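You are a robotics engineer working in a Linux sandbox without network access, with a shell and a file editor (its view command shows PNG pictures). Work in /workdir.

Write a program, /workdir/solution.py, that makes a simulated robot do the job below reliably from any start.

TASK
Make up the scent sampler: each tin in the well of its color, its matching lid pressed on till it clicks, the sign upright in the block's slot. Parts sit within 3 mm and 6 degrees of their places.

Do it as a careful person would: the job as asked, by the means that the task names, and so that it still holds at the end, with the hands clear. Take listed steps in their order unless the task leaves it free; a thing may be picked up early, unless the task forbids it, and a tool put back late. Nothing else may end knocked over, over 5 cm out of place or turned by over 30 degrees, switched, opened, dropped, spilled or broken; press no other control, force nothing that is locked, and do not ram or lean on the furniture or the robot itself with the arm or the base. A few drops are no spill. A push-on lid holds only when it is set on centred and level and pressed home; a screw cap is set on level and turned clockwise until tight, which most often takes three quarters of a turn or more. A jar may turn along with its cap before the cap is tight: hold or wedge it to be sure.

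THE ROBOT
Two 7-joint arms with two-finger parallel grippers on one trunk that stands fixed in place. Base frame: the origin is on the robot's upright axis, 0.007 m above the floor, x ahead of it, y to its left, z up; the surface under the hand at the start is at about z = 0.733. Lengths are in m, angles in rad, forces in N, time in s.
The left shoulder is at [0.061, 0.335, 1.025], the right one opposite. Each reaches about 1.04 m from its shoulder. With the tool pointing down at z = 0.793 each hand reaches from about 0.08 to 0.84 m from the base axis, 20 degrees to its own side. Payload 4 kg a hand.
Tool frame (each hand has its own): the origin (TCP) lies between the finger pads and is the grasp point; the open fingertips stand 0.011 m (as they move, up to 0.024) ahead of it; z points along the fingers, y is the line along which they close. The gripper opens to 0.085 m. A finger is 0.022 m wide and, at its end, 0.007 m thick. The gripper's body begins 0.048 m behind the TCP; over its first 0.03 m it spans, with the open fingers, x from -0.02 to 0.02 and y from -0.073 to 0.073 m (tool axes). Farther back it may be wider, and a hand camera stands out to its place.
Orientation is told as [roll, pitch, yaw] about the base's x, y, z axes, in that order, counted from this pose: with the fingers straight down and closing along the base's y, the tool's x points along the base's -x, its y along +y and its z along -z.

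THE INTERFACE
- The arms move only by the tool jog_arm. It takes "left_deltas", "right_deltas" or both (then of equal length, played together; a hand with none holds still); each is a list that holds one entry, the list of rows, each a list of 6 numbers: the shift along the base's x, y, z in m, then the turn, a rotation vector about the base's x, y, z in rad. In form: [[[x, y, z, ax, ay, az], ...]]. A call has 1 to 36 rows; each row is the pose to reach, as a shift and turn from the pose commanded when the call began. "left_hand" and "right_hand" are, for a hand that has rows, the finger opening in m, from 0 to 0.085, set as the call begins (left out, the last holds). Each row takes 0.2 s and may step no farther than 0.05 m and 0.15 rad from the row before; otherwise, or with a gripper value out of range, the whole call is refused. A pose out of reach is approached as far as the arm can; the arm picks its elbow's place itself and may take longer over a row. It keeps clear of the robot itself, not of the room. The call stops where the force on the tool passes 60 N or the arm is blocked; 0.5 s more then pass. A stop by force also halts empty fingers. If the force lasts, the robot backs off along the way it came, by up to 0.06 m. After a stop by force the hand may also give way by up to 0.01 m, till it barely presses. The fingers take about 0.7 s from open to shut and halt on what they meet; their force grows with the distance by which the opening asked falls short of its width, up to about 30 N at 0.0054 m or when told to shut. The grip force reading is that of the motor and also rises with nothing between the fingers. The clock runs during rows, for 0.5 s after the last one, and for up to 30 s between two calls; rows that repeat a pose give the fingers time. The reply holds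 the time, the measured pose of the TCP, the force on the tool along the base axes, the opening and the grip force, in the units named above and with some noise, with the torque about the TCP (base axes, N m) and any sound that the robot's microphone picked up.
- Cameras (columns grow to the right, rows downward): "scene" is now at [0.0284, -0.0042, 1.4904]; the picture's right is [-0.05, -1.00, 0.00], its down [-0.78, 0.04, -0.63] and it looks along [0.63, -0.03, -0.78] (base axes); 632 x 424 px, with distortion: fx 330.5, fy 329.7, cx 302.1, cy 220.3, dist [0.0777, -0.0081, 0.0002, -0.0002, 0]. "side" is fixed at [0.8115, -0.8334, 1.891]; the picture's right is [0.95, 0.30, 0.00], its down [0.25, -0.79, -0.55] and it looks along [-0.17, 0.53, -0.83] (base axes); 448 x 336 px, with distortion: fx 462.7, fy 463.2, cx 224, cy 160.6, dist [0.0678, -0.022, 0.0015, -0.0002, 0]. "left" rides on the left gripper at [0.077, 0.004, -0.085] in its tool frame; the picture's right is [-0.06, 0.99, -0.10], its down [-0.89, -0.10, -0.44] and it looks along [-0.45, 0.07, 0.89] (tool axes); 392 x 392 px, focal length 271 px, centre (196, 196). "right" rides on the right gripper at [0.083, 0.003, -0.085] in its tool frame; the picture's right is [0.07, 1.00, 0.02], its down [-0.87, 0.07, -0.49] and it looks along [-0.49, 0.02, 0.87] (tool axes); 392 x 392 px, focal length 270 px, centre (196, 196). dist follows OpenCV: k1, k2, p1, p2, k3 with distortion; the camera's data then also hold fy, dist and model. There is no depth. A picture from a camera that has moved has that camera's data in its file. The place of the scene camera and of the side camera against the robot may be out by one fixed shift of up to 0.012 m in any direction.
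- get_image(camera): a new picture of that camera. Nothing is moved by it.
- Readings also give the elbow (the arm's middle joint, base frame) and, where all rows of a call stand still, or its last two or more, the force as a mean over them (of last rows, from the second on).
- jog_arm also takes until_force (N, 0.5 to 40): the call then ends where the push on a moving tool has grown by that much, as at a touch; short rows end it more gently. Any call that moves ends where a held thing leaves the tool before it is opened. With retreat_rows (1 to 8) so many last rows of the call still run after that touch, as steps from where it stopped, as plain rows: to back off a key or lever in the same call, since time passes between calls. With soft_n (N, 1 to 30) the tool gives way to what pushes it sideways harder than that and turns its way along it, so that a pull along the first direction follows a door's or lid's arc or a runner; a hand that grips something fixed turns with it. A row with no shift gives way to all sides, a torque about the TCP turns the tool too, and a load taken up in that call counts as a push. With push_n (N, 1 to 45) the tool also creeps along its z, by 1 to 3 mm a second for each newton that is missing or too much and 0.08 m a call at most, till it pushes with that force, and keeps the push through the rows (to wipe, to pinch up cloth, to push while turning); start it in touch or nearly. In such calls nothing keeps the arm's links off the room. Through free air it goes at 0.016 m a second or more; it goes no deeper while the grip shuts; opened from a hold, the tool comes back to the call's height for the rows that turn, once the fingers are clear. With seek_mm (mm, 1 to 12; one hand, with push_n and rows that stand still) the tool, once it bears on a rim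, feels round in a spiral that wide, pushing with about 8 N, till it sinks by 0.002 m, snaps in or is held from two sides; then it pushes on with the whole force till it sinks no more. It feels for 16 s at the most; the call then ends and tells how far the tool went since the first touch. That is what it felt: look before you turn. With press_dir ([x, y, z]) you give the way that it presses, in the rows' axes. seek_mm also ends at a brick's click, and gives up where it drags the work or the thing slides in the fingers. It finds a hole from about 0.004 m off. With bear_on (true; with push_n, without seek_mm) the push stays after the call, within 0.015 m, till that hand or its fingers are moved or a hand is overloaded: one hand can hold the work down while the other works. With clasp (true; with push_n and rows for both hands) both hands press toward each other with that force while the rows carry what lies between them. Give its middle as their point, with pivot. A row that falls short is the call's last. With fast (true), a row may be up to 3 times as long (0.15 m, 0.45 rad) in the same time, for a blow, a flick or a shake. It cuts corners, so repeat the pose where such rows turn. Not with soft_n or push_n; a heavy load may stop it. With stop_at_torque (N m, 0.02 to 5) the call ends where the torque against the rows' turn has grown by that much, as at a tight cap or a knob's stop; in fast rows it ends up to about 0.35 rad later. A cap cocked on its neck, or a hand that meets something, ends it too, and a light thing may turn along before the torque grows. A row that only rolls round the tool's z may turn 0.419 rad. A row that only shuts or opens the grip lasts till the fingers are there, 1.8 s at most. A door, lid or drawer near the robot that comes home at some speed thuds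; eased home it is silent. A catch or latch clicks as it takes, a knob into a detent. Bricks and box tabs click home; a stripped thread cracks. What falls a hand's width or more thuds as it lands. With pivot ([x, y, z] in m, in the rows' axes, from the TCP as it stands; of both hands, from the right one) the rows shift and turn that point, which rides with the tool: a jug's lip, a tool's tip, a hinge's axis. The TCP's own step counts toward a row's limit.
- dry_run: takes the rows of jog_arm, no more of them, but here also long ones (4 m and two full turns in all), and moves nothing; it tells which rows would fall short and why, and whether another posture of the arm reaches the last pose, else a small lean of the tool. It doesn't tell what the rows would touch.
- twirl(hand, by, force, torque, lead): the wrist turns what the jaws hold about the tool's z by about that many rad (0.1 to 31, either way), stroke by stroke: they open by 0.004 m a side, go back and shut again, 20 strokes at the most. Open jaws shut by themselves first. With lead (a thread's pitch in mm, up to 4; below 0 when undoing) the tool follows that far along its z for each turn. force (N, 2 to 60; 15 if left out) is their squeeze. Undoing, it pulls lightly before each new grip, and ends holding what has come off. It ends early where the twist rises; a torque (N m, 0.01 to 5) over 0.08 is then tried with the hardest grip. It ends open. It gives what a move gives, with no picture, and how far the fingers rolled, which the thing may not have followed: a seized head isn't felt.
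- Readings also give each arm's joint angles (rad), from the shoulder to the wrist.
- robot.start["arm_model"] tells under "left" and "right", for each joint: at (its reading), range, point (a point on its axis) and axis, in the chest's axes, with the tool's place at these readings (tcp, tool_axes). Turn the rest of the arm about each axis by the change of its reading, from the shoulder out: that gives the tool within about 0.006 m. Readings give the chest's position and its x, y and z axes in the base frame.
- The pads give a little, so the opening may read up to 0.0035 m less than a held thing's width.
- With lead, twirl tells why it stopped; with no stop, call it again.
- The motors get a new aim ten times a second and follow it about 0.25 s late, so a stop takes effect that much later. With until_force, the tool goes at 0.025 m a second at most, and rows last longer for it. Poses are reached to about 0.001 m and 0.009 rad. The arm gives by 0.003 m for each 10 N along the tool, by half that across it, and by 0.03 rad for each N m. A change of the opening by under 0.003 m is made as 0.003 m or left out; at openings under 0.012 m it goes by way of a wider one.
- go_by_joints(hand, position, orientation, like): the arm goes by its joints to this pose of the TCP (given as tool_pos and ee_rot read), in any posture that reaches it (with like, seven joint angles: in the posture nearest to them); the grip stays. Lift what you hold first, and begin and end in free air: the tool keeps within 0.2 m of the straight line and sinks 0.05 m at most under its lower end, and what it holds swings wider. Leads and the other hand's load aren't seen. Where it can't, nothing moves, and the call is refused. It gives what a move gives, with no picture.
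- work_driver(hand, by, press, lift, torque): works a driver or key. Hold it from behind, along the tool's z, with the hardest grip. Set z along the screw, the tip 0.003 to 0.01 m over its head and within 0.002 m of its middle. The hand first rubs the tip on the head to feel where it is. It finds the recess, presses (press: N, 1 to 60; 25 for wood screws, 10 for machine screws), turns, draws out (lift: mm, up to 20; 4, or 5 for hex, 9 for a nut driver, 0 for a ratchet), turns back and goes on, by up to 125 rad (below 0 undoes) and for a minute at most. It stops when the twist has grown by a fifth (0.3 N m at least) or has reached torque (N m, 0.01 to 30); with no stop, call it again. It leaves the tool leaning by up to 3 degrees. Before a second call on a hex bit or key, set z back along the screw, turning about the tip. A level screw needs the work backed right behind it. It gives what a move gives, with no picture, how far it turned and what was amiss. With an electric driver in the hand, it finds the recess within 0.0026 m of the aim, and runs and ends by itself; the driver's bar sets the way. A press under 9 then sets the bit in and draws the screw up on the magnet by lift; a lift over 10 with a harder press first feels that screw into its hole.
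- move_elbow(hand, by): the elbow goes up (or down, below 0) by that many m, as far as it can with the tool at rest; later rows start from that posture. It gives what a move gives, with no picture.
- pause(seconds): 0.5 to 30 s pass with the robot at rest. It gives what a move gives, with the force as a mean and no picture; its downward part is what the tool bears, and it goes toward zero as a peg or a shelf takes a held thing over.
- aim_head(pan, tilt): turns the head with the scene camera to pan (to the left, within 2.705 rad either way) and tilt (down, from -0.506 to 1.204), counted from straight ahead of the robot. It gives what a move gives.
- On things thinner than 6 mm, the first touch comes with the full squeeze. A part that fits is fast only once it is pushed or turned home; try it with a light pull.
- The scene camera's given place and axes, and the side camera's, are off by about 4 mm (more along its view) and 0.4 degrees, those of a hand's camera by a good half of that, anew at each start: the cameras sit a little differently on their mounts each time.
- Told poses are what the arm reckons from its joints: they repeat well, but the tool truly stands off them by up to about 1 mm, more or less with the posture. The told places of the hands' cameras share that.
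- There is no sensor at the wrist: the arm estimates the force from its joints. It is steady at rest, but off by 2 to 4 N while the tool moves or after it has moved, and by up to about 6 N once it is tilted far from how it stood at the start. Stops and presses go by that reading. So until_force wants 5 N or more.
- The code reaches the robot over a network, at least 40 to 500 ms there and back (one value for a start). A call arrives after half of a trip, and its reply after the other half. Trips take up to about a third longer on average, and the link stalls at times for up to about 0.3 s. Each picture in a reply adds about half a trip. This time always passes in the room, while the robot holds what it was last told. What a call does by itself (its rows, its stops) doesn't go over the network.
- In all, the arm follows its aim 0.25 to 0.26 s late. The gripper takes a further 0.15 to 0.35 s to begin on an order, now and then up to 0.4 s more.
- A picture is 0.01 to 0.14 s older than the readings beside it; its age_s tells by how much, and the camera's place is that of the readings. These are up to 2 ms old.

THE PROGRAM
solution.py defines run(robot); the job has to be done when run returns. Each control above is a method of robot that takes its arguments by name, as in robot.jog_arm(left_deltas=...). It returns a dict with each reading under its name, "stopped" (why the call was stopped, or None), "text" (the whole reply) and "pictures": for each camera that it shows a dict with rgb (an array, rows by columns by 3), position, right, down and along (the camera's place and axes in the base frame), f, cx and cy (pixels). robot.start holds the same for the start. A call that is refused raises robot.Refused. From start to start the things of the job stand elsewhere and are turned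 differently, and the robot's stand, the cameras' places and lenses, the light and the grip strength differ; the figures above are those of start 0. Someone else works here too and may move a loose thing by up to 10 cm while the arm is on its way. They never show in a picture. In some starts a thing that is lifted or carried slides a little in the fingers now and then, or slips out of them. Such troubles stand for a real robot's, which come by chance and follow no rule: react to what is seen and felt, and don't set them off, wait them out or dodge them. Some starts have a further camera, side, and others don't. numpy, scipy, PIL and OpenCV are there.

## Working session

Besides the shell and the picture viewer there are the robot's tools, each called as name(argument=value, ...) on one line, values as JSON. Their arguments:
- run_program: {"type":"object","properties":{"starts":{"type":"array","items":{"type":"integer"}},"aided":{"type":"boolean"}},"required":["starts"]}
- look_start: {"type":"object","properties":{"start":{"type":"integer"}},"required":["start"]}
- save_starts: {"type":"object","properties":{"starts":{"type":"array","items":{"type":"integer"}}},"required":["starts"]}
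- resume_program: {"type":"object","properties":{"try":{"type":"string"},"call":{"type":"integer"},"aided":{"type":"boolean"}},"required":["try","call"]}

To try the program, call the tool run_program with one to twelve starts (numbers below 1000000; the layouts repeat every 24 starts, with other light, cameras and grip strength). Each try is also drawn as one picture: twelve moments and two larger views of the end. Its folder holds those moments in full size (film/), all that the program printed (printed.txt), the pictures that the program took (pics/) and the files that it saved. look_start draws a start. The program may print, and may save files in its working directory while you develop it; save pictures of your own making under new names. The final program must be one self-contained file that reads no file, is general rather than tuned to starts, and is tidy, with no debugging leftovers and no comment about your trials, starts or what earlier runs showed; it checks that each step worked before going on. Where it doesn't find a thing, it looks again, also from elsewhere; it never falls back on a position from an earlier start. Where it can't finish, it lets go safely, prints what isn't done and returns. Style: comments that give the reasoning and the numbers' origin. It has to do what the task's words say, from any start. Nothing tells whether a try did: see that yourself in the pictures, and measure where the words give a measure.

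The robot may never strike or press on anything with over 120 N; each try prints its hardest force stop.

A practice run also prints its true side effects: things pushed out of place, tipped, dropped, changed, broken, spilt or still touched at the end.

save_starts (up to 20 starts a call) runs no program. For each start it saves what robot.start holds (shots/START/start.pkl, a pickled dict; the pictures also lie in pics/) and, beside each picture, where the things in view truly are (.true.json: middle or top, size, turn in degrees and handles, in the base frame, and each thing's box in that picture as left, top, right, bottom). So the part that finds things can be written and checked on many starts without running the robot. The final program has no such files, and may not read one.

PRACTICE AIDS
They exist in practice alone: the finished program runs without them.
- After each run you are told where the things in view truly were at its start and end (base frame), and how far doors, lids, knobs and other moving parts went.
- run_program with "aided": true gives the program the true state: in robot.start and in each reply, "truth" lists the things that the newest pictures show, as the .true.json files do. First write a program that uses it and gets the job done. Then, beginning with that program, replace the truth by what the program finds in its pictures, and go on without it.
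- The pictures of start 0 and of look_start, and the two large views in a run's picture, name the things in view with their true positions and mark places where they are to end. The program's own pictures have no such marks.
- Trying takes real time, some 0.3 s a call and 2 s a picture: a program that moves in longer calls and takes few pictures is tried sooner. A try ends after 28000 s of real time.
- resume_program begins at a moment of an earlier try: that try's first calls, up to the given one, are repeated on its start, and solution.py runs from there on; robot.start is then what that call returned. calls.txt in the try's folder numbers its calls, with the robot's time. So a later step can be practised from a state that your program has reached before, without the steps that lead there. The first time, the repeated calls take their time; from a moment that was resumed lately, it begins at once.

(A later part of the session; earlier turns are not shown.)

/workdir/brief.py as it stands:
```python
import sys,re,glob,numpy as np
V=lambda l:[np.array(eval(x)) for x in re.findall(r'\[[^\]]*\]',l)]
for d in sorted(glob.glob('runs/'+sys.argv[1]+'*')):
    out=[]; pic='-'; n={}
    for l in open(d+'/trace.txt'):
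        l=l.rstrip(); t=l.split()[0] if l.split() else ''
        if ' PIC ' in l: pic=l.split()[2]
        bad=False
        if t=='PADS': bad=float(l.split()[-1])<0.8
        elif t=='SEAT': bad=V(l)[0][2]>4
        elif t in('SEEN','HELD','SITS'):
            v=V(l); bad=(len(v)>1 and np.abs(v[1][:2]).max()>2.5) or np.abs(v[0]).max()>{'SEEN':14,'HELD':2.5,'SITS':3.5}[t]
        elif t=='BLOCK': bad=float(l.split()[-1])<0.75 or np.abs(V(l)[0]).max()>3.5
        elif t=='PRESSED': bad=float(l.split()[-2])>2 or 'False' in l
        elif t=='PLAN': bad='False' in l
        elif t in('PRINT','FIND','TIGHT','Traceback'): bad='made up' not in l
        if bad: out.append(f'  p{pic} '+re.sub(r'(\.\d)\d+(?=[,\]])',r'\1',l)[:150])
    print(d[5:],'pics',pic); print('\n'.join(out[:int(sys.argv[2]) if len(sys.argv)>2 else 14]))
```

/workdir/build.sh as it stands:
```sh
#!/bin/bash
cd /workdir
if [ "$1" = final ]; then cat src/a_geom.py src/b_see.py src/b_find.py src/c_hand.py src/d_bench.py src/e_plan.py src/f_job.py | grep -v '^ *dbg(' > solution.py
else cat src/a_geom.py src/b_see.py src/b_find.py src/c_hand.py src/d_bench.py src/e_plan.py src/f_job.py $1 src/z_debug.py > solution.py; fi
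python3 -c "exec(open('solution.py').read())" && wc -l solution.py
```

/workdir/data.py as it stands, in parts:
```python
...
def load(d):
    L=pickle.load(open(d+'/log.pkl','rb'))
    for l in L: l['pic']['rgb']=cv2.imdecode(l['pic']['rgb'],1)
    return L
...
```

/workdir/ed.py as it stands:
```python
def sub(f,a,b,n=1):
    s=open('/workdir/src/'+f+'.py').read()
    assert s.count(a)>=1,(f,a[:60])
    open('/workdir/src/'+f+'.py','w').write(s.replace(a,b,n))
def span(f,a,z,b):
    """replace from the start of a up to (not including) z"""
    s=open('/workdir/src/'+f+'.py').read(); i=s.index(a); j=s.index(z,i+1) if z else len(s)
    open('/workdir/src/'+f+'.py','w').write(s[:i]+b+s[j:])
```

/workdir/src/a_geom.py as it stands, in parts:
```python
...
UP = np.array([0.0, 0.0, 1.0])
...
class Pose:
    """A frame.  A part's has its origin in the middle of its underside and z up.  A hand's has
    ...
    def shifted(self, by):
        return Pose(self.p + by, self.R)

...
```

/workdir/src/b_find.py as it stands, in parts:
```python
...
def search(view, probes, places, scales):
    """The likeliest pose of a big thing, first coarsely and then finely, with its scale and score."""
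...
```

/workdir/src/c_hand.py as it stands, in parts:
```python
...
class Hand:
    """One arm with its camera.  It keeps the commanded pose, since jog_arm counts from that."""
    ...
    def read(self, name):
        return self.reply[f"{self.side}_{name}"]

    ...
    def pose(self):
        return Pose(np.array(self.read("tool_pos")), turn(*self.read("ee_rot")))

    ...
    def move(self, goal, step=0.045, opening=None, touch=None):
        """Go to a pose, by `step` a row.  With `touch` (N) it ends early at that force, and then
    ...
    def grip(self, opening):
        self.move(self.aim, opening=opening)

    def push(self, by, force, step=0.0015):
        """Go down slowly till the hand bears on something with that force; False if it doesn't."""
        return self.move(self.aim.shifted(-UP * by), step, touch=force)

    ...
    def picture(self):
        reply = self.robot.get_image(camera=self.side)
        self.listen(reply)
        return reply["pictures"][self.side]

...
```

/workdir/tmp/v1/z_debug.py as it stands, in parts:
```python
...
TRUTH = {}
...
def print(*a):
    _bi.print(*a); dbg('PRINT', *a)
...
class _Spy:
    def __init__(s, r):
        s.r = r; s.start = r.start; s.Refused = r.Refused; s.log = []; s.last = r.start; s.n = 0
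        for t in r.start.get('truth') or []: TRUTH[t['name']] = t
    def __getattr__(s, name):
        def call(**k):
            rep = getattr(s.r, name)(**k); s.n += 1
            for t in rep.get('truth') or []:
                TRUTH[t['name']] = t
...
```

run_program(starts=[4,5,9,26,29,40,51,54,59,60,62,63], aided=true)

```text
start 4: the program ran to its end; ended at 403 s after 239 calls; force stops 0; side effects: none; picture: runs/012_start4/film.png
truly, at the start (base frame, m): sampler block middle [0.62, -0.101, 0.757], turned -106.0 degrees; purple tin candle middle [0.502, -0.121, 0.762], turned -75.0 degrees; green tin candle middle [0.444, 0.314, 0.762], turned -37.0 degrees; yellow tin candle middle [0.542, 0.277, 0.762], turned 56.0 degrees; pink tin candle middle [0.629, 0.207, 0.762], turned 152.0 degrees; blue tin candle middle [0.401, 0.13, 0.762], turned -130.0 degrees; sampler sign middle [0.764, -0.175, 0.793], turned 79.0 degrees; purple tin lid middle [0.786, -0.417, 0.75], turned 89.0 degrees; green tin lid middle [0.486, -0.2, 0.75], turned -142.0 degrees; yellow tin lid middle [0.486, -0.353, 0.75], turned -158.0 degrees; pink tin lid middle [0.617, -0.328, 0.75], turned 20.0 degrees; blue tin lid middle [0.33, -0.063, 0.75], turned -150.0 degrees; sign rest middle [0.764, -0.175, 0.754], turned -101.0 degrees
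truly, at the end (base frame, m): sampler block middle [0.62, -0.1, 0.757], turned -106.0 degrees; purple tin candle middle [0.655, 0.029, 0.776], turned -75.0 degrees; green tin candle middle [0.637, -0.035, 0.776], turned -7.0 degrees; yellow tin candle middle [0.619, -0.099, 0.776], turned 56.0 degrees; pink tin candle middle [0.601, -0.165, 0.776], turned 61.0 degrees; blue tin candle middle [0.582, -0.229, 0.776], turned -97.0 degrees; sampler sign middle [0.662, -0.113, 0.801], turned 74.0 degrees; purple tin lid middle [0.655, 0.029, 0.791], turned 86.0 degrees; green tin lid middle [0.637, -0.035, 0.791], turned -113.0 degrees; yellow tin lid middle [0.619, -0.099, 0.791], turned -159.0 degrees; pink tin lid middle [0.601, -0.165, 0.791], turned 20.0 degrees; blue tin lid middle [0.582, -0.229, 0.793], turned -152.0 degrees
The sampler is made up.

start 5: the program ran to its end; ended at 458 s after 262 calls; force stops 0; side effects: none; picture: runs/012_start5/film.png
truly, at the start (base frame, m): sampler block middle [0.665, 0.018, 0.754], turned -87.0 degrees; purple tin candle middle [0.49, 0.262, 0.759], turned -165.0 degrees; green tin candle middle [0.482, 0.333, 0.759], turned 141.0 degrees; yellow tin candle middle [0.509, 0.194, 0.759], turned 171.0 degrees; pink tin candle middle [0.766, 0.299, 0.759], turned -65.0 degrees; blue tin candle middle [0.455, 0.092, 0.759], turned -66.0 degrees; sampler sign middle [0.81, -0.034, 0.789], turned 99.0 degrees; purple tin lid middle [0.782, -0.225, 0.747], turned 66.0 degrees; green tin lid middle [0.438, -0.258, 0.747], turned -63.0 degrees; yellow tin lid middle [0.416, -0.044, 0.747], turned -66.0 degrees; pink tin lid middle [0.519, -0.04, 0.747], turned -39.0 degrees; blue tin lid middle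 [0.691, -0.369, 0.747], turned -151.0 degrees
truly, at the end (base frame, m): sampler block middle [0.665, 0.018, 0.754], turned -87.0 degrees; purple tin candle middle [0.657, 0.15, 0.773], turned -165.0 degrees; green tin candle middle [0.661, 0.084, 0.773], turned 143.0 degrees; yellow tin candle middle [0.663, 0.019, 0.773], turned 173.0 degrees; pink tin candle middle [0.667, -0.047, 0.773], turned -166.0 degrees; blue tin candle middle [0.669, -0.114, 0.773], turned -108.0 degrees; sampler sign middle [0.709, 0.021, 0.797], turned 93.0 degrees; purple tin lid middle [0.657, 0.15, 0.788], turned 148.0 degrees; green tin lid middle [0.661, 0.084, 0.788], turned -106.0 degrees; yellow tin lid middle [0.663, 0.019, 0.788], turned -29.0 degrees; pink tin lid middle [0.667, -0.047, 0.788], turned -37.0 degrees; blue tin lid middle [0.669, -0.114, 0.788], turned -133.0 degrees
Trouble: the left arm stopped in row 6 (left hand): the held thing left the tool; the commanded pose is now the measured one
Trouble: the yellow lid is not in the fingers
The sampler is made up.

start 9: the program ran to its end; ended at 488 s after 246 calls; force stops 0; side effects: none; picture: runs/012_start9/film.png
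truly, at the start (base frame, m): sampler block middle [0.658, -0.047, 0.76], turned -102.0 degrees; purple tin candle middle [0.491, 0.277, 0.765], turned -122.0 degrees; green tin candle middle [0.575, 0.225, 0.765], turned -159.0 degrees; yellow tin candle middle [0.45, 0.113, 0.765], turned -15.0 degrees; pink tin candle middle [0.463, -0.209, 0.765], turned 34.0 degrees; blue tin candle middle [0.75, 0.256, 0.765], turned -82.0 degrees; sampler sign middle [0.792, -0.158, 0.797], turned 84.0 degrees; purple tin lid middle [0.806, -0.293, 0.752], turned -83.0 degrees; green tin lid middle [0.716, -0.42, 0.752], turned -49.0 degrees; yellow tin lid middle [0.438, -0.086, 0.752], turned -74.0 degrees; pink tin lid middle [0.433, -0.304, 0.752], turned 148.0 degrees; blue tin lid middle [0.523, -0.429, 0.752], turned -152.0 degrees; sign rest middle [0.792, -0.158, 0.756], turned -96.0 degrees
truly, at the end (base frame, m): sampler block middle [0.659, -0.047, 0.76], turned -102.0 degrees; purple tin candle middle [0.686, 0.09, 0.78], turned -120.0 degrees; green tin candle middle [0.671, 0.022, 0.78], turned -126.0 degrees; yellow tin candle middle [0.657, -0.046, 0.78], turned -11.0 degrees; pink tin candle middle [0.643, -0.114, 0.78], turned 67.0 degrees; blue tin candle middle [0.628, -0.183, 0.78], turned -138.0 degrees; sampler sign middle [0.704, -0.056, 0.806], turned 78.0 degrees; purple tin lid middle [0.686, 0.09, 0.795], turned -4.0 degrees; green tin lid middle [0.671, 0.022, 0.795], turned -46.0 degrees; yellow tin lid middle [0.657, -0.046, 0.795], turned -70.0 degrees; pink tin lid middle [0.643, -0.114, 0.795], turned 155.0 degrees; blue tin lid middle [0.628, -0.183, 0.795], turned -149.0 degrees
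The sampler is made up.

start 26: the program ran to its end; ended at 492 s after 306 calls; force stops 0; side effects: none; picture: runs/012_start26/film.png
truly, at the start (base frame, m): sampler block middle [0.457, -0.035, 0.747], turned 9.0 degrees; purple tin candle middle [0.586, 0.237, 0.752], turned 27.0 degrees; green tin candle middle [0.794, 0.219, 0.752], turned -40.0 degrees; yellow tin candle middle [0.662, 0.078, 0.752], turned -85.0 degrees; pink tin candle middle [0.466, -0.143, 0.752], turned 112.0 degrees; blue tin candle middle [0.362, 0.134, 0.752], turned 141.0 degrees; sampler sign middle [0.71, -0.129, 0.785], turned 75.0 degrees; purple tin lid middle [0.689, -0.307, 0.739], turned -166.0 degrees; green tin lid middle [0.514, -0.287, 0.739], turned 132.0 degrees; yellow tin lid middle [0.569, -0.186, 0.739], turned -29.0 degrees; pink tin lid middle [0.386, -0.358, 0.739], turned -48.0 degrees; blue tin lid middle [0.554, -0.384, 0.739], turned -28.0 degrees; sign rest middle [0.71, -0.129, 0.744], turned -105.0 degrees
truly, at the end (base frame, m): sampler block middle [0.457, -0.035, 0.747], turned 9.0 degrees; purple tin candle middle [0.319, -0.059, 0.767], turned -6.0 degrees; green tin candle middle [0.388, -0.047, 0.767], turned -46.0 degrees; yellow tin candle middle [0.458, -0.037, 0.767], turned -87.0 degrees; pink tin candle middle [0.527, -0.026, 0.767], turned 116.0 degrees; blue tin candle middle [0.597, -0.015, 0.767], turned 135.0 degrees; sampler sign middle [0.45, 0.011, 0.793], turned 9.0 degrees; purple tin lid middle [0.319, -0.059, 0.783], turned -172.0 degrees; green tin lid middle [0.388, -0.047, 0.784], turned 125.0 degrees; yellow tin lid middle [0.458, -0.037, 0.783], turned -35.0 degrees; pink tin lid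 middle [0.527, -0.026, 0.783], turned -49.0 degrees; blue tin lid middle [0.597, -0.015, 0.783], turned -16.0 degrees
Trouble: the block is nowhere to be seen
Trouble: the block is nowhere to be seen
Trouble: the block is nowhere to be seen
The sampler is made up.

start 29: the program ran to its end; ended at 518 s after 240 calls; force stops 0; side effects: none; picture: runs/012_start29/film.png
truly, at the start (base frame, m): sampler block middle [0.665, 0.018, 0.754], turned -87.0 degrees; purple tin candle middle [0.49, 0.262, 0.759], turned -165.0 degrees; green tin candle middle [0.482, 0.333, 0.759], turned 141.0 degrees; yellow tin candle middle [0.509, 0.194, 0.759], turned 171.0 degrees; pink tin candle middle [0.766, 0.299, 0.759], turned -65.0 degrees; blue tin candle middle [0.455, 0.092, 0.759], turned -66.0 degrees; sampler sign middle [0.81, -0.034, 0.789], turned 99.0 degrees; purple tin lid middle [0.782, -0.225, 0.747], turned 66.0 degrees; green tin lid middle [0.438, -0.258, 0.747], turned -63.0 degrees; yellow tin lid middle [0.416, -0.044, 0.747], turned -66.0 degrees; pink tin lid middle [0.519, -0.04, 0.747], turned -39.0 degrees; blue tin lid middle [0.691, -0.369, 0.747], turned -151.0 degrees
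truly, at the end (base frame, m): sampler block middle [0.665, 0.018, 0.754], turned -87.0 degrees; purple tin candle middle [0.658, 0.151, 0.773], turned -164.0 degrees; green tin candle middle [0.661, 0.085, 0.773], turned 142.0 degrees; yellow tin candle middle [0.663, 0.019, 0.773], turned 173.0 degrees; pink tin candle middle [0.667, -0.047, 0.773], turned -165.0 degrees; blue tin candle middle [0.669, -0.114, 0.773], turned -108.0 degrees; sampler sign middle [0.709, 0.02, 0.797], turned 92.0 degrees; purple tin lid middle [0.658, 0.151, 0.788], turned 158.0 degrees; green tin lid middle [0.661, 0.085, 0.788], turned -105.0 degrees; yellow tin lid middle [0.663, 0.019, 0.788], turned -79.0 degrees; pink tin lid middle [0.667, -0.047, 0.788], turned -82.0 degrees; blue tin lid middle [0.669, -0.114, 0.788], turned -148.0 degrees
The sampler is made up.

start 40: the program ran to its end; ended at 468 s after 260 calls; force stops 0; side effects: none; picture: runs/012_start40/film.png
truly, at the start (base frame, m): sampler block middle [0.674, -0.049, 0.757], turned -71.0 degrees; purple tin candle middle [0.604, 0.237, 0.762], turned -14.0 degrees; green tin candle middle [0.701, 0.217, 0.762], turned -146.0 degrees; yellow tin candle middle [0.764, 0.16, 0.762], turned 33.0 degrees; pink tin candle middle [0.516, 0.157, 0.762], turned 65.0 degrees; blue tin candle middle [0.362, 0.046, 0.762], turned 58.0 degrees; sampler sign middle [0.825, -0.156, 0.792], turned 92.0 degrees; purple tin lid middle [0.657, -0.265, 0.751], turned 85.0 degrees; green tin lid middle [0.489, -0.426, 0.751], turned 16.0 degrees; yellow tin lid middle [0.555, -0.062, 0.751], turned 17.0 degrees; pink tin lid middle [0.411, -0.234, 0.751], turned 0.0 degrees; blue tin lid middle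 [0.762, -0.322, 0.751], turned 8.0 degrees; sign rest middle [0.825, -0.156, 0.755], turned -88.0 degrees
truly, at the end (base frame, m): sampler block middle [0.674, -0.049, 0.757], turned -71.0 degrees; purple tin candle middle [0.633, 0.071, 0.776], turned -10.0 degrees; green tin candle middle [0.653, 0.011, 0.776], turned -173.0 degrees; yellow tin candle middle [0.673, -0.049, 0.776], turned -12.0 degrees; pink tin candle middle [0.693, -0.109, 0.776], turned 39.0 degrees; blue tin candle middle [0.714, -0.169, 0.776], turned 57.0 degrees; sampler sign middle [0.713, -0.036, 0.799], turned 108.0 degrees; purple tin lid middle [0.633, 0.071, 0.79], turned 88.0 degrees; green tin lid middle [0.653, 0.011, 0.79], turned 22.0 degrees; yellow tin lid middle [0.673, -0.049, 0.79], turned 20.0 degrees; pink tin lid middle [0.693, -0.109, 0.79], turned 3.0 degrees; blue tin lid middle [0.714, -0.169, 0.79], turned 12.0 degrees
Trouble: the sign doesn't sit right
Trouble: the sign doesn't sit right
The sampler is made up.

start 51: the program ran to its end; ended at 458 s after 253 calls; force stops 0; side effects: none; picture: runs/012_start51/film.png
truly, at the start (base frame, m): sampler block middle [0.7, -0.072, 0.763], turned -89.0 degrees; purple tin candle middle [0.612, 0.228, 0.768], turned 59.0 degrees; green tin candle middle [0.516, 0.12, 0.768], turned -49.0 degrees; yellow tin candle middle [0.547, 0.012, 0.768], turned -59.0 degrees; pink tin candle middle [0.486, 0.311, 0.768], turned 92.0 degrees; blue tin candle middle [0.799, 0.044, 0.768], turned -155.0 degrees; sampler sign middle [0.807, -0.102, 0.8], turned 90.0 degrees; purple tin lid middle [0.688, -0.482, 0.756], turned -59.0 degrees; green tin lid middle [0.435, -0.223, 0.756],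 turned -112.0 degrees; yellow tin lid middle [0.519, -0.13, 0.756], turned 62.0 degrees; pink tin lid middle [0.713, -0.377, 0.756], turned 108.0 degrees; blue tin lid middle [0.516, -0.317, 0.756], turned -131.0 degrees
truly, at the end (base frame, m): sampler block middle [0.7, -0.072, 0.763], turned -89.0 degrees; purple tin candle middle [0.697, 0.067, 0.783], turned 59.0 degrees; green tin candle middle [0.697, -0.002, 0.783], turned -94.0 degrees; yellow tin candle middle [0.698, -0.072, 0.783], turned -58.0 degrees; pink tin candle middle [0.699, -0.141, 0.783], turned 123.0 degrees; blue tin candle middle [0.7, -0.21, 0.783], turned -65.0 degrees; sampler sign middle [0.746, -0.072, 0.809], turned 91.0 degrees; purple tin lid middle [0.697, 0.067, 0.799], turned -89.0 degrees; green tin lid middle [0.697, -0.002, 0.799], turned -151.0 degrees; yellow tin lid middle [0.698, -0.072, 0.799], turned 18.0 degrees; pink tin lid middle [0.699, -0.141, 0.799], turned 109.0 degrees; blue tin lid middle [0.7, -0.21, 0.799], turned -130.0 degrees
Trouble: the green lid is not in the fingers
The sampler is made up.

start 54: the program ran to its end; ended at 455 s after 243 calls; force stops 0; side effects: none; picture: runs/012_start54/film.png
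truly, at the start (base frame, m): sampler block middle [0.649, -0.096, 0.755], turned -104.0 degrees; purple tin candle middle [0.653, 0.325, 0.761], turned 80.0 degrees; green tin candle middle [0.403, 0.093, 0.761], turned -169.0 degrees; yellow tin candle middle [0.397, -0.072, 0.761], turned 93.0 degrees; pink tin candle middle [0.617, 0.131, 0.761], turned 10.0 degrees; blue tin candle middle [0.775, 0.21, 0.761], turned 117.0 degrees; sampler sign middle [0.768, -0.196, 0.792], turned 100.0 degrees; purple tin lid middle [0.487, -0.212, 0.748], turned -151.0 degrees; green tin lid middle [0.625, -0.394, 0.748], turned 20.0 degrees; yellow tin lid middle [0.635, -0.47, 0.748], turned 85.0 degrees; pink tin lid middle [0.348, -0.247, 0.748], turned 154.0 degrees; blue tin lid middle [0.515, -0.041, 0.748], turned -88.0 degrees
truly, at the end (base frame, m): sampler block middle [0.649, -0.096, 0.755], turned -104.0 degrees; purple tin candle middle [0.681, 0.036, 0.775], turned 81.0 degrees; green tin candle middle [0.664, -0.029, 0.775], turned -138.0 degrees; yellow tin candle middle [0.648, -0.095, 0.775], turned 130.0 degrees; pink tin candle middle [0.632, -0.161, 0.775], turned 20.0 degrees; blue tin candle middle [0.616, -0.227, 0.775], turned 43.0 degrees; sampler sign middle [0.692, -0.106, 0.8], turned 76.0 degrees; purple tin lid middle [0.681, 0.036, 0.79], turned -152.0 degrees; green tin lid middle [0.664, -0.029, 0.79], turned -24.0 degrees; yellow tin lid middle [0.648, -0.095, 0.79], turned 87.0 degrees; pink tin lid middle [0.632, -0.161, 0.79], turned 153.0 degrees; blue tin lid middle [0.616, -0.227, 0.79], turned -87.0 degrees
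The sampler is made up.

start 59: the program ran to its end; ended at 458 s after 266 calls; force stops 0; side effects: none; picture: runs/012_start59/film.png
truly, at the start (base frame, m): sampler block middle [0.628, -0.236, 0.755], turned -87.0 degrees; purple tin candle middle [0.643, 0.022, 0.76], turned -25.0 degrees; green tin candle middle [0.606, 0.115, 0.76], turned 178.0 degrees; yellow tin candle middle [0.419, 0.036, 0.76], turned -41.0 degrees; pink tin candle middle [0.377, -0.083, 0.76], turned -91.0 degrees; blue tin candle middle [0.754, 0.166, 0.76], turned 121.0 degrees; sampler sign middle [0.749, -0.307, 0.788], turned 87.0 degrees; purple tin lid middle [0.606, -0.466, 0.749], turned 71.0 degrees; green tin lid middle [0.868, -0.416, 0.749], turned 132.0 degrees; yellow tin lid middle [0.428, -0.504, 0.749], turned 169.0 degrees; pink tin lid middle [0.414, -0.187, 0.749], turned -45.0 degrees; blue tin lid middle [0.463, -0.357, 0.749], turned 135.0 degrees
truly, at the end (base frame, m): sampler block middle [0.628, -0.236, 0.755], turned -87.0 degrees; purple tin candle middle [0.62, -0.113, 0.773], turned -21.0 degrees; green tin candle middle [0.623, -0.175, 0.773], turned 136.0 degrees; yellow tin candle middle [0.627, -0.236, 0.773], turned -37.0 degrees; pink tin candle middle [0.631, -0.297, 0.773], turned -88.0 degrees; blue tin candle middle [0.634, -0.358, 0.773], turned 170.0 degrees; sampler sign middle [0.669, -0.233, 0.795], turned 93.0 degrees; purple tin lid middle [0.62, -0.113, 0.786], turned 75.0 degrees; green tin lid middle [0.623, -0.175, 0.786], turned -165.0 degrees; yellow tin lid middle [0.627, -0.236, 0.788], turned 173.0 degrees; pink tin lid middle [0.631, -0.297, 0.786], turned -41.0 degrees; blue tin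 lid middle [0.634, -0.358, 0.786], turned 139.0 degrees
Trouble: the sign doesn't sit right
The sampler is made up.

start 60: the program ran to its end; ended at 451 s after 244 calls; force stops 0; side effects: none; picture: runs/012_start60/film.png
truly, at the start (base frame, m): sampler block middle [0.649, -0.085, 0.747], turned -88.0 degrees; purple tin candle middle [0.414, 0.247, 0.752], turned -22.0 degrees; green tin candle middle [0.728, 0.133, 0.752], turned 131.0 degrees; yellow tin candle middle [0.509, 0.077, 0.752], turned 7.0 degrees; pink tin candle middle [0.655, 0.176, 0.752], turned 91.0 degrees; blue tin candle middle [0.737, 0.365, 0.752], turned -75.0 degrees; sampler sign middle [0.78, -0.154, 0.784], turned 107.0 degrees; purple tin lid middle [0.565, -0.354, 0.74], turned 156.0 degrees; green tin lid middle [0.399, -0.076, 0.74], turned -87.0 degrees; yellow tin lid middle [0.701, -0.337, 0.74], turned 160.0 degrees; pink tin lid middle [0.388, -0.36, 0.74], turned -11.0 degrees; blue tin lid middle [0.766, -0.277, 0.74], turned -85.0 degrees
truly, at the end (base frame, m): sampler block middle [0.649, -0.084, 0.747], turned -88.0 degrees; purple tin candle middle [0.644, 0.052, 0.767], turned -21.0 degrees; green tin candle middle [0.646, -0.017, 0.767], turned 88.0 degrees; yellow tin candle middle [0.648, -0.084, 0.767], turned -36.0 degrees; pink tin candle middle [0.65, -0.152, 0.767], turned 48.0 degrees; blue tin candle middle [0.652, -0.22, 0.767], turned -88.0 degrees; sampler sign middle [0.694, -0.084, 0.792], turned 92.0 degrees; purple tin lid middle [0.644, 0.052, 0.782], turned 113.0 degrees; green tin lid middle [0.646, -0.017, 0.782], turned -85.0 degrees; yellow tin lid middle [0.648, -0.084, 0.782], turned 162.0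 degrees; pink tin lid middle [0.65, -0.152, 0.782], turned -25.0 degrees; blue tin lid middle [0.652, -0.22, 0.782], turned -84.0 degrees
The sampler is made up.

start 62: the program ran to its end; ended at 425 s after 245 calls; force stops 0; side effects: none; picture: runs/012_start62/film.png
truly, at the start (base frame, m): sampler block middle [0.661, 0.11, 0.751], turned -98.0 degrees; purple tin candle middle [0.647, 0.44, 0.756], turned -43.0 degrees; green tin candle middle [0.503, 0.177, 0.756], turned 159.0 degrees; yellow tin candle middle [0.462, 0.315, 0.756], turned -107.0 degrees; pink tin candle middle [0.845, 0.336, 0.756], turned 171.0 degrees; blue tin candle middle [0.758, 0.4, 0.756], turned 112.0 degrees; sampler sign middle [0.824, -0.029, 0.788], turned 75.0 degrees; purple tin lid middle [0.713, -0.189, 0.743], turned -4.0 degrees; green tin lid middle [0.553, -0.235, 0.743], turned -42.0 degrees; yellow tin lid middle [0.749, -0.315, 0.743], turned -17.0 degrees; pink tin lid middle [0.415, -0.029, 0.743], turned 116.0 degrees; blue tin lid middle [0.442, 0.085, 0.743], turned 93.0 degrees
truly, at the end (base frame, m): sampler block middle [0.662, 0.11, 0.751], turned -98.0 degrees; purple tin candle middle [0.68, 0.249, 0.771], turned -37.0 degrees; green tin candle middle [0.67, 0.18, 0.771], turned -165.0 degrees; yellow tin candle middle [0.66, 0.111, 0.771], turned -102.0 degrees; pink tin candle middle [0.65, 0.041, 0.771], turned 43.0 degrees; blue tin candle middle [0.64, -0.028, 0.771], turned 118.0 degrees; sampler sign middle [0.707, 0.103, 0.797], turned 82.0 degrees; purple tin lid middle [0.68, 0.249, 0.786], turned 2.0 degrees; green tin lid middle [0.67, 0.18, 0.786], turned -35.0 degrees; yellow tin lid middle [0.66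, 0.111, 0.786], turned 19.0 degrees; pink tin lid middle [0.65, 0.041, 0.786], turned 124.0 degrees; blue tin lid middle [0.64, -0.028, 0.786], turned 94.0 degrees
The sampler is made up.

start 63: the program ran to its end; ended at 497 s after 313 calls; force stops 0; side effects: none; picture: runs/012_start63/film.png
truly, at the start (base frame, m): sampler block middle [0.667, -0.116, 0.763], turned -102.0 degrees; purple tin candle middle [0.507, 0.14, 0.768], turned 56.0 degrees; green tin candle middle [0.679, 0.161, 0.768], turned 89.0 degrees; yellow tin candle middle [0.476, -0.1, 0.768], turned 124.0 degrees; pink tin candle middle [0.433, 0.046, 0.768], turned 27.0 degrees; blue tin candle middle [0.792, -0.164, 0.768], turned 2.0 degrees; sampler sign middle [0.795, -0.304, 0.799], turned 102.0 degrees; purple tin lid middle [0.587, -0.526, 0.756], turned 24.0 degrees; green tin lid middle [0.657, -0.453, 0.756], turned 149.0 degrees; yellow tin lid middle [0.76, -0.481, 0.756], turned -52.0 degrees; pink tin lid middle [0.468, -0.411, 0.756], turned -89.0 degrees; blue tin lid middle [0.544, -0.184, 0.756], turned 20.0 degrees
truly, at the end (base frame, m): sampler block middle [0.667, -0.116, 0.763], turned -102.0 degrees; purple tin candle middle [0.695, 0.016, 0.783], turned 59.0 degrees; green tin candle middle [0.68, -0.05, 0.783], turned 32.0 degrees; yellow tin candle middle [0.666, -0.115, 0.783], turned 156.0 degrees; pink tin candle middle [0.651, -0.181, 0.783], turned 29.0 degrees; blue tin candle middle [0.637, -0.248, 0.783], turned 109.0 degrees; sampler sign middle [0.732, -0.283, 0.776], turned 98.0 degrees; purple tin lid middle [0.695, 0.016, 0.798], turned 12.0 degrees; green tin lid middle [0.68, -0.05, 0.798], turned 152.0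 degrees; yellow tin lid middle [0.666, -0.115, 0.798], turned -50.0 degrees; pink tin lid middle [0.651, -0.181, 0.798], turned -86.0 degrees; blue tin lid middle [0.637, -0.248, 0.798], turned 38.0 degrees
Trouble: the sign doesn't go into its place
Trouble: the right arm stopped in row 5 (right hand): the held thing left the tool; the commanded pose is now the measured one
Trouble: the sign is not in the fingers
Trouble: the sign is not in the fingers
Trouble: the sign is not in the fingers
Trouble: the sign is not in the fingers
Trouble: the sign is not in the fingers
Not in place: the sign
```

```bash
cd /workdir && sed -i "s/bad='made up' not in l/bad='made up' not in l and pic!='-'/" brief.py && python3 brief.py 012 16 | grep -v '^$'
```

```text
012_start26 pics 64
  p6 BLOCK [0.0, 0.0, 0.0] 0.0 0.0
  p7 BLOCK [0.0, 0.0, 0.0] 0.0 0.0
  p7 FIND the block
  p8 PRINT Trouble: the block is nowhere to be seen
  p11 BLOCK [0.0, 0.0, 0.0] 0.0 0.0
  p12 BLOCK [0.0, 0.0, 0.0] 0.0 0.0
  p12 FIND the block
  p13 PRINT Trouble: the block is nowhere to be seen
  p16 BLOCK [0.0, 0.0, 0.0] 0.0 0.0
  p17 BLOCK [0.0, 0.0, 0.0] 0.0 0.0
  p17 FIND the block
  p18 PRINT Trouble: the block is nowhere to be seen
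  p41 BLOCK [0.0, 0.0, 0.4] 0.0 0.0
  p64 SITS the sign True [-0.0, -0.2, -3.9] 0.179 ERR [-0.3, -0.7, -3.4] tilt 0
012_start29 pics 48
012_start4 pics 48
  p26 HELD the purple lid [0.4, -0.0, 9.6] 0.511 ERR [1.3, 0.5, -0.4] tilt 3
  p43 PRESSED the blue lid 2.961 True
  p46 SEAT the sign [-0.0, 0.4, 5.7]
012_start40 pics 54
  p30 HELD the green lid [-0.0, -0.0, 3.3] 0.808 ERR [0.1, -1.2, -0.3] tilt 0
  p48 PRINT Trouble: the sign doesn't sit right
  p51 PRINT Trouble: the sign doesn't sit right
012_start5 pics 54
  p16 PRINT Trouble: the left arm stopped in row 6 (left hand): the held thing left the tool; the commanded pose is now the measured one
  p35 PRINT Trouble: the yellow lid is not in the fingers
  p36 SEEN the yellow lid [-66.1, -38.6, 0.0] 0.0 ERR [0.1, -0.2, -0.3] tilt 0
  p46 BLOCK [0.0, 0.0, 0.3] 0.0 0.0
  p49 SEEN the sign [4.1, 1.8, 0.0] 0.0 ERR [-0.8, 4.9, 0.2] tilt 0
012_start51 pics 50
  p29 PRINT Trouble: the green lid is not in the fingers
  p30 SEEN the green lid [7.7, -68.2, 0.0] 0.0 ERR [0.7, 1.2, 0.9] tilt 0
012_start54 pics 48
012_start59 pics 53
  p18 PLAN the blue tin left 4.48 [0.0, -0.0, 180.0] [0.0, -0.0, 180.0] False
  p20 PLAN the blue tin left 4.01 [0.0, -0.0, 180.0] [0.0, -0.0, 180.0] False
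  p33 PRESSED the green lid 2.009 True
  p37 SITS the yellow lid True [-1.3, 1.1, 3.5] 0.0 ERR [0.6, 1.8, 0.8] tilt 0
  p50 PRINT Trouble: the sign doesn't sit right
012_start60 pics 49
  p3 SEEN the purple tin [47.0, -31.4, 0.0] 0.0 ERR [-1.2, 0.3, 0.2] tilt 0
  p4 SEEN the purple tin [18.4, -10.4, 0.0] 0.0 ERR [1.2, -0.2, 0.2] tilt 0
  p44 SITS the blue lid True [0.8, 0.7, 3.7] 0.0 ERR [-0.1, -1.4, 1.1] tilt 0
012_start62 pics 50
  p11 FIND the yellow tin
  p31 HELD the green lid [1.6, 0.0, 6.8] 0.686 ERR [-0.3, 0.4, -0.1] tilt 1
012_start63 pics 70
  p7 BLOCK [0.6, -0.0, 0.2] 1.566 0.745
  p46 HELD the sign [-2.8, -1.5, 0.0] 1 ERR [-1.3, 4.2, 22.4] tilt 0
  p46 SEAT the sign [-0.3, -4.3, 26.9]
  p47 HELD the sign [0.1, 0.1, 0.0] 1 ERR [0.1, 3.6, 21.5] tilt 1
  p47 SEAT the sign [-0.4, -4.8, 26.4]
  p48 HELD the sign [0.0, -0.0, 0.0] 1 ERR [-0.5, 3.3, 21.5] tilt 1
  p48 SEAT the sign [-0.6, -3.8, 25.8]
  p49 SEAT the sign [-0.8, -4.2, 26.7]
  p50 HELD the sign [-0.0, -0.0, 0.0] 1 ERR [-0.5, 3.3, 21.1] tilt 2
  p50 SEAT the sign [-0.5, -4.1, 27.2]
  p51 HELD the sign [0.0, 0.0, 0.0] 1 ERR [-0.9, 3.2, 21.3] tilt 2
  p51 SEAT the sign [-0.5, -3.4, 26.9]
  p51 PRINT Trouble: the sign doesn't go into its place
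  p51 PRINT Trouble: the right arm stopped in row 5 (right hand): the held thing left the tool; the commanded pose is now the measured one
  p52 FIND the sign
  p54 SEEN the sign [-0.0, 0.0, 0.0] 5.392 ERR [57.9, -19.6, 23.6] tilt 87
012_start9 pics 48
  p6 HELD the purple tin [0.5, 0.1, -3.4] 0.777 ERR [-1.9, 0.1, -0.7] tilt 0
```

```bash
cd /workdir && awk '/HELD the blue lid/{f=1} f; /PRESSED the blue/{f=0}' runs/012_start4/trace.txt | cut -c1-260; echo; awk '/HELD the yellow lid/{f=1} f; /PRESSED the yellow/{f=0}' runs/012_start59/trace.txt | cut -c1-260; grep -oh 'heard.*' runs/012*/trace.txt | sed 's/[0-9.]\+/N/g' | sort | uniq -c
```

```text
HELD the blue lid [1.077, -0.036, 0.21] 0.722 ERR [0.3, -0.1, -0.5] tilt 1
BLOCK [0.226, 0.1, 0.084] -0.623 0.98
PLAY [0.49, -0.111, -0.158] 0.802 ERR [0.3, -0.7, -0.5] tilt 0
  #204 r 345.4 1  [0.5827, -0.2295, 0.8401] [0.0, -0.002, -2.116] F [0.8, -0.4, -0.4] w 0.055 41.1 j [-0.4, 1.5, 0.6]
  #205 r 346.1 1  [0.5824, -0.229, 0.8278] [0.0, -0.002, -2.114] F [1.4, -1.0, 0.7] w 0.055 40.5 j [-0.4, 1.5, 0.6]
  #206 r 350.5 21 {'until_force': 10} [0.5827, -0.2289, 0.8072] [0.0, -0.004, -2.116] F [1.1, 1.2, 1.6] w 0.055 40.5 j [-0.4, 1.5, 0.6] stopped in row 19 (right hand): touch
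SEAT the blue lid [-0.183, -0.102, 1.922]
  #207 r 351.6 1 {'right_hand': 0.0686} [0.5827, -0.2289, 0.8071] [0.0, -0.004, -2.116] F [1.4, 1.3, 0.8] w 0.069 0.1 j [-0.4, 1.5, 0.6]
  #208 r 353.1 4  [0.5819, -0.229, 0.8521] [0.0, -0.002, -2.116] F [1.0, 0.4, -1.3] w 0.069 0.1 j [-0.4, 1.5, 0.6]
  #209 PIC 43 right picture<look<look<inspect
BLOCK [-0.161, 0.056, -0.344] 1.31 0.978
LOCATE unmoved 0.598
SITS the blue lid True [-0.283, 0.672, 2.499] 0.0 ERR [0.5, 0.5, -0.6] tilt 0
  #210 r 354.9 1 {'right_hand': 0.0} [0.5819, -0.2291, 0.8519] [0.0, -0.004, -2.116] F [1.0, 0.4, -1.3] w 0.0 28.5 j [-0.4, 1.5, 0.6]
  #211 r 356.0 3  [0.5808, -0.2299, 0.8268] [0.0, -0.004, -2.116] F [1.7, 1.4, 1.7] w 0.0 28.4 j [-0.4, 1.5, 0.6]
  #212 r 360.5 26 {'until_force': 22} [0.5817, -0.2295, 0.8231] [0.0, -0.004, -2.116] F [-0.2, 1.3, 2.6] w 0.0 30.5 j [-0.4, 1.5, 0.6] heard: snap stopped in row 20 (right hand): touch
  #213 r 364.0 26 {'until_force': 22} [0.5816, -0.2294, 0.8231] [0.004, -0.002, -2.113] F [-0.5, 0.9, 2.2] w 0.0 30.6 j [-0.4, 1.5, 0.6] stopped in row 15 (right hand): touch
  #214 r 366.1 4  [0.5815, -0.23, 0.8668] [0.004, -0.002, -2.113] F [0.4, 0.5, -0.9] w 0.0 28.3 j [-0.4, 1.4, 0.6]
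PRESSED the blue lid 2.961 True

HELD the yellow lid [0.632, -0.058, 0.611] 0.6 ERR [0.6, 0.8, -0.0] tilt 0
BLOCK [-0.322, -0.236, 0.012] -0.242 0.949
PLAY [0.801, -0.26, 0.421] 0.689 ERR [0.3, 0.3, -0.1] tilt 0
  #176 r 308.0 1  [0.6278, -0.2358, 0.8391] [-0.003, -0.002, -1.772] F [0.4, -1.2, -1.8] w 0.05 40.2 j [-0.0, 1.3, 1.2]
  #177 r 309.0 1  [0.6273, -0.2355, 0.8233] [-0.003, 0.0, -1.77] F [-1.0, -0.8, -0.7] w 0.05 40.2 j [-0.0, 1.3, 1.2]
  #178 r 313.2 20 {'until_force': 10} [0.6277, -0.2349, 0.8037] [-0.002, 0.0, -1.77] F [-0.8, -1.5, 2.0] w 0.05 40.1 j [-0.0, 1.3, 1.2] stopped in row 18 (right hand): touch
SEAT the yellow lid [0.213, 0.186, 1.82]
  #179 r 314.4 1 {'right_hand': 0.0636} [0.6277, -0.2349, 0.8037] [-0.002, 0.0, -1.77] F [-0.7, -1.6, 1.3] w 0.064 0.1 j [-0.0, 1.3, 1.2]
  #180 r 315.8 4  [0.6277, -0.2355, 0.8483] [-0.002, 0.0, -1.77] F [0.9, -0.9, -1.7] w 0.064 0.1 j [-0.0, 1.3, 1.2]
  #181 PIC 37 right picture<look<look<inspect
BLOCK [0.06, -0.097, -0.002] 0.209 0.992
LOCATE unmoved 0.505
LOCATE moved 0.505
LOCATE fallen 0.505
SITS the yellow lid True [-1.3, 1.108, 3.511] 0.0 ERR [0.6, 1.8, 0.8] tilt 0
  #182 r 319.9 1 {'right_hand': 0.0} [0.6277, -0.2354, 0.848] [-0.002, 0.0, -1.77] F [0.7, -0.7, -1.5] w 0.0 29.9 j [-0.0, 1.3, 1.2]
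  #183 r 321.1 3  [0.6265, -0.2351, 0.8216] [-0.003, 0.0, -1.77] F [-0.3, -0.9, 1.5] w 0.0 30.8 j [-0.0, 1.3, 1.2]
  #184 r 326.0 26 {'until_force': 22} [0.6265, -0.2357, 0.8168] [-0.002, 0.0, -1.772] F [-1.1, -1.0, 3.1] w 0.0 31.0 j [-0.0, 1.3, 1.2] heard: snap stopped in row 22 (right hand): touch
  #185 r 329.7 26 {'until_force': 22} [0.6265, -0.2357, 0.8168] [-0.002, 0.0, -1.772] F [-1.1, -1.2, 2.4] w 0.0 31.1 j [-0.0, 1.3, 1.2] stopped in row 15 (right hand): touch
  #186 r 331.1 4  [0.6263, -0.2356, 0.8611] [0.0, 0.0, -1.772] F [-0.4, -0.4, -1.7] w 0.0 30.7 j [-0.0, 1.3, 1.2]
PRESSED the yellow lid 1.899 True
      8 heard: snap
      6 heard: snap stopped in row N (left hand): touch
     46 heard: snap stopped in row N (right hand): touch
```

```bash
cd /workdir && cat > t_lid.py <<'E'
import pickle,sys,re,glob,numpy as np
for d,n,a in (('012_start4','blue',42),('012_start59','yellow',36)):
    L=pickle.load(open('runs/'+d+'/log.pkl','rb'))
    print(L[a+2]['T'][n+' tin lid'])
    for i,l in list(enumerate(L))[a:]:
        t=l['T'][n+' tin lid']
        if t['name'] in l['fresh']: print(i,t['centre'],t['foot_top_z'],t['tilt'],l['T'][n+' tin candle']['foot_top_z'],l['T']['purple tin lid']['foot_top_z'])
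for d in sorted(glob.glob('runs/01[12]*')):
    out=[];buf=[]
    for l in open(d+'/trace.txt'):
        if l.startswith('HELD'): buf=[]
        m=re.search(r"until_force': (\d+)\} \[.*?, .*?, (.*?)\]",l)
        if m: buf.append((m.group(1),float(m.group(2)),'s'*('snap' in l)))
        if l.startswith('PRESSED'):
            p=float(l.split()[-2]); out.append(buf[0][2].upper()+' '.join(f'{f}:{p+(z-buf[-1][1])*1e3:.1f}{s}' for f,z,s in buf[1:]))
    print(d[5:],' | '.join(out))
E
python3 t_lid.py
```

```text
{'name': 'blue tin lid', 'centre': [0.582, -0.229, 0.793], 'size': [0.055, 0.055, 0.012], 'yaw': -152.0, 'tilt': 0, 'foot_top_z': [0.786, 0.799]}
42 [0.563, -0.26, 0.835] [0.829, 0.842] 1 [0.758, 0.795] [0.785, 0.798]
43 [0.582, -0.23, 0.793] [0.786, 0.799] 0 [0.758, 0.795] [0.785, 0.798]
44 [0.582, -0.229, 0.793] [0.786, 0.799] 0 [0.758, 0.795] [0.785, 0.798]
45 [0.582, -0.229, 0.793] [0.786, 0.799] 0 [0.758, 0.795] [0.785, 0.798]
46 [0.582, -0.229, 0.793] [0.786, 0.799] 0 [0.758, 0.795] [0.785, 0.798]
47 [0.582, -0.229, 0.793] [0.786, 0.799] 0 [0.758, 0.795] [0.785, 0.798]
48 [0.582, -0.229, 0.793] [0.786, 0.799] 0 [0.758, 0.795] [0.785, 0.798]
{'name': 'yellow tin lid', 'centre': [0.627, -0.236, 0.788], 'size': [0.051, 0.051, 0.011], 'yaw': 173.0, 'tilt': 0, 'foot_top_z': [0.782, 0.793]}
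36 [0.62, -0.27, 0.829] [0.823, 0.835] 0 [0.756, 0.789] [0.781, 0.792]
37 [0.627, -0.236, 0.788] [0.782, 0.793] 0 [0.756, 0.789] [0.781, 0.792]
38 [0.627, -0.236, 0.788] [0.782, 0.793] 0 [0.756, 0.789] [0.781, 0.792]
39 [0.627, -0.236, 0.788] [0.782, 0.793] 0 [0.756, 0.789] [0.781, 0.792]
40 [0.627, -0.236, 0.788] [0.782, 0.793] 0 [0.756, 0.789] [0.781, 0.792]
41 [0.627, -0.236, 0.788] [0.782, 0.793] 0 [0.756, 0.789] [0.781, 0.792]
42 [0.627, -0.236, 0.788] [0.782, 0.793] 0 [0.756, 0.789] [0.781, 0.792]
43 [0.627, -0.236, 0.788] [0.782, 0.793] 0 [0.756, 0.789] [0.781, 0.792]
44 [0.627, -0.236, 0.788] [0.782, 0.793] 0 [0.756, 0.789] [0.781, 0.792]
45 [0.627, -0.236, 0.788] [0.782, 0.793] 0 [0.756, 0.789] [0.781, 0.792]
46 [0.627, -0.236, 0.788] [0.782, 0.793] 0 [0.756, 0.789] [0.781, 0.792]
47 [0.627, -0.236, 0.788] [0.782, 0.793] 0 [0.756, 0.789] [0.781, 0.792]
48 [0.627, -0.236, 0.788] [0.782, 0.793] 0 [0.756, 0.789] [0.781, 0.792]
49 [0.627, -0.236, 0.788] [0.782, 0.793] 0 [0.756, 0.789] [0.781, 0.792]
50 [0.627, -0.236, 0.788] [0.782, 0.793] 0 [0.756, 0.789] [0.781, 0.792]
51 [0.627, -0.236, 0.788] [0.782, 0.793] 0 [0.756, 0.789] [0.781, 0.792]
52 [0.627, -0.236, 0.788] [0.782, 0.793] 0 [0.756, 0.789] [0.781, 0.792]
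53 [0.627, -0.236, 0.788] [0.782, 0.793] 0 [0.756, 0.789] [0.781, 0.792]
011_start0 22:1.0s 22:1.0 | 22:2.3 32:0.2s 22:0.9 | 22:2.0 32:0.9s 22:0.9 | 22:0.8s 22:0.8 | 22:0.9s 22:0.7
011_start13 22:0.7s 22:0.6 | 22:1.6 32:0.5s 22:0.5 | 22:0.4s 22:0.4 | 22:0.6s 22:0.6 | 22:1.8 32:0.6s 22:0.6
011_start26 22:-0.0s 22:-0.0 | 22:0.3s 22:0.3 | 22:1.5s 22:1.5 | 22:-0.0s 22:-0.0 | 22:0.8s 22:0.5
011_start7 22:2.2s 22:2.1 | 22:1.6s 22:1.6 | 22:1.4s 22:1.4 | 22:1.2s 22:1.1 | 22:1.1s 22:1.0
012_start26 22:0.4s 22:0.4 | 22:1.5s 22:1.5 | 22:1.9 32:0.8s 22:0.8 | 22:0.8s 22:0.8 | 22:2.2 32:1.2s 22:1.2
012_start29 22:2.4 32:0.5s 22:0.9 | 22:1.3s 22:1.3 | 22:0.7s 22:0.8 | 22:2.3 32:0.8s 22:0.9 | 22:1.0s 22:0.9
012_start4 22:1.4s 22:1.3 | 22:1.4s 22:1.4 | 22:1.2s 22:1.2 | 22:1.5s 22:1.5 | 22:3.0s 22:3.0
012_start40 22:0.8s 22:0.8 | 22:0.7s 22:0.6 | 22:0.4s 22:0.4 | 22:0.3s 22:0.3 | 22:0.3s 22:0.2
012_start5 22:2.2 32:0.2s 22:0.6 | 22:0.1s 22:0.2 | 22:0.3s 22:0.3 | 22:1.5 32:-0.3s 22:0.4 | 22:0.4s 22:0.4
012_start51 22:1.7s 22:1.6 | 22:2.6 32:0.8s 22:1.5 | 22:0.9s 22:0.9 | 22:0.8s 22:0.8 | 22:0.9s 22:1.0
012_start54 22:1.5s 22:1.5 | 22:2.3 32:1.0s 22:1.0 | 22:1.0s 22:0.9 | 22:1.2s 22:1.1 | 22:0.7s 22:0.7
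012_start59 22:1.4s 22:1.4 | 22:2.0s 22:2.0 | 22:1.9s 22:1.9 | 22:0.7s 22:0.7 | 22:0.7s 22:0.7
012_start60 22:1.2s 22:1.2 | 22:0.9s 22:0.9 | 22:0.8s 22:0.8 | 22:1.2s 22:1.2 | 22:2.8 32:1.4s 22:1.4
012_start62 22:3.2 32:1.9s 22:1.9 | 22:2.0 32:0.9s 22:0.8 | 22:1.4s 22:1.3 | 22:1.8 32:0.2s 22:0.6 | 22:0.6s 22:0.6
012_start63 22:2.3 32:0.5s 22:1.1 | 22:1.0s 22:1.0 | 22:0.5s 22:0.5 | 22:0.7s 22:0.7 | 22:1.8 32:0.7s 22:0.7
012_start9 22:2.5 32:0.6s 22:1.2 | 22:2.2 32:0.4s 22:0.8 | 22:2.0 32:0.9s 22:0.9 | 22:0.4s 22:0.4 | 22:1.8 32:0.7s 22:0.7
```

```bash
cd /workdir && sed -n '209,216p' runs/012_start4/calls.txt | cut -c1-160; cat > tmp/x_pull.py <<'E'

def run(robot):
    h = Hand(robot, "right")
    def show(tag):
        h.picture(); print(tag, h.pose.p.round(4), h.read("ft_force"), [(TRUTH[n]['foot_top_z'], TRUTH[n]['centre']) for n in ('blue tin lid', 'blue tin candle')], h.clicked); h.clicked = False
    top = h.aim
    h.move(top.shifted(UP * 0.02), opening=0.0686)
    g = Pose(np.array([0.5824, -0.229, 0.8072]), top.R)
    h.grip(0.0686); h.move(g, step=0.005); h.grip(0); show('gripped')
    h.move(g.shifted(UP * 0.006), step=0.002); show('lifted')
    h.move(g, step=0.002); h.grip(0.0686); h.move(top.shifted(UP * 0.02)); h.grip(0); h.move(top.shifted(UP * 0.004)); show('back')
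    for f in (22, 32, 40):
        h.push(0.03, f, step=0.001); show(f)
E
./build.sh tmp/x_pull.py
```

```text
209 353.2 s get_image
210 354.9 s jog_arm
211 356.0 s jog_arm
212 360.5 s jog_arm
213 364.0 s jog_arm
214 366.1 s jog_arm
215 368.8 s jog_arm
216 368.8 s get_image
1532 solution.py
```

resume_program(try="012_start4", call=213, aided=true)

```text
start 4: the program crashed; ended at 364 s after 0 calls; force stops 0; side effects: sampler blue lid is still touched; picture: runs/013_start4/film.png
truly, at the start (base frame, m): sampler block middle [0.62, -0.101, 0.757], turned -106.0 degrees; purple tin candle middle [0.502, -0.121, 0.762], turned -75.0 degrees; green tin candle middle [0.444, 0.314, 0.762], turned -37.0 degrees; yellow tin candle middle [0.542, 0.277, 0.762], turned 56.0 degrees; pink tin candle middle [0.629, 0.207, 0.762], turned 152.0 degrees; blue tin candle middle [0.401, 0.13, 0.762], turned -130.0 degrees; sampler sign middle [0.764, -0.175, 0.793], turned 79.0 degrees; purple tin lid middle [0.786, -0.417, 0.75], turned 89.0 degrees; green tin lid middle [0.486, -0.2, 0.75], turned -142.0 degrees; yellow tin lid middle [0.486, -0.353, 0.75], turned -158.0 degrees; pink tin lid middle [0.617, -0.328, 0.75], turned 20.0 degrees; blue tin lid middle [0.33, -0.063, 0.75], turned -150.0 degrees; sign rest middle [0.764, -0.175, 0.754], turned -101.0 degrees
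truly, at the end (base frame, m): sampler block middle [0.62, -0.1, 0.757], turned -106.0 degrees; purple tin candle middle [0.655, 0.029, 0.776], turned -75.0 degrees; green tin candle middle [0.637, -0.035, 0.776], turned -7.0 degrees; yellow tin candle middle [0.619, -0.099, 0.776], turned 56.0 degrees; pink tin candle middle [0.601, -0.165, 0.776], turned 61.0 degrees; blue tin candle middle [0.582, -0.229, 0.776], turned -97.0 degrees; sampler sign middle [0.764, -0.175, 0.793], turned 79.0 degrees; purple tin lid middle [0.655, 0.029, 0.791], turned 86.0 degrees; green tin lid middle [0.637, -0.035, 0.791], turned -113.0 degrees; yellow tin lid middle [0.619, -0.099, 0.791], turned -159.0 degrees; pink tin lid middle [0.601, -0.165, 0.791], turned 20.0 degrees; blue tin lid middle [0.582, -0.229, 0.793], turned -151.0 degrees; sign rest middle [0.764, -0.175, 0.754], turned -101.0 degrees; leaflet middle [0.928, 0.041, 0.879], turned -91.0 degrees
Traceback (most recent call last):
  File "solution.py", line 1528, in run
    try: _run(spy)
         ~~~~^^^^^
  File "solution.py", line 1477, in run
    h = Hand(robot, "right")
  File "solution.py", line 634, in __init__
    self.bracket = self.pose.inverse() @ camera_pose(robot.start["pictures"][side])
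                                                     ~~~~~~~~~~~~~~~~~~~~~~~^^^^^^
KeyError: 'right'
```

```bash
cd /workdir && python3 - <<'E'
from ed import *
sub('z_debug',"""        for t in r.start.get('truth') or []: TRUTH[t['name']] = t
""","""        for t in r.start.get('truth') or []: TRUTH[t['name']] = t
        if 'left' not in r.start['pictures']:
            s.start = {**r.start, **r.pause(seconds=1)}
            s.start['pictures'] = {c: r.get_image(camera=c)['pictures'][c] for c in ('left', 'right')}
""")
E
./build.sh tmp/x_pull.py
```

```text
1535 solution.py
```

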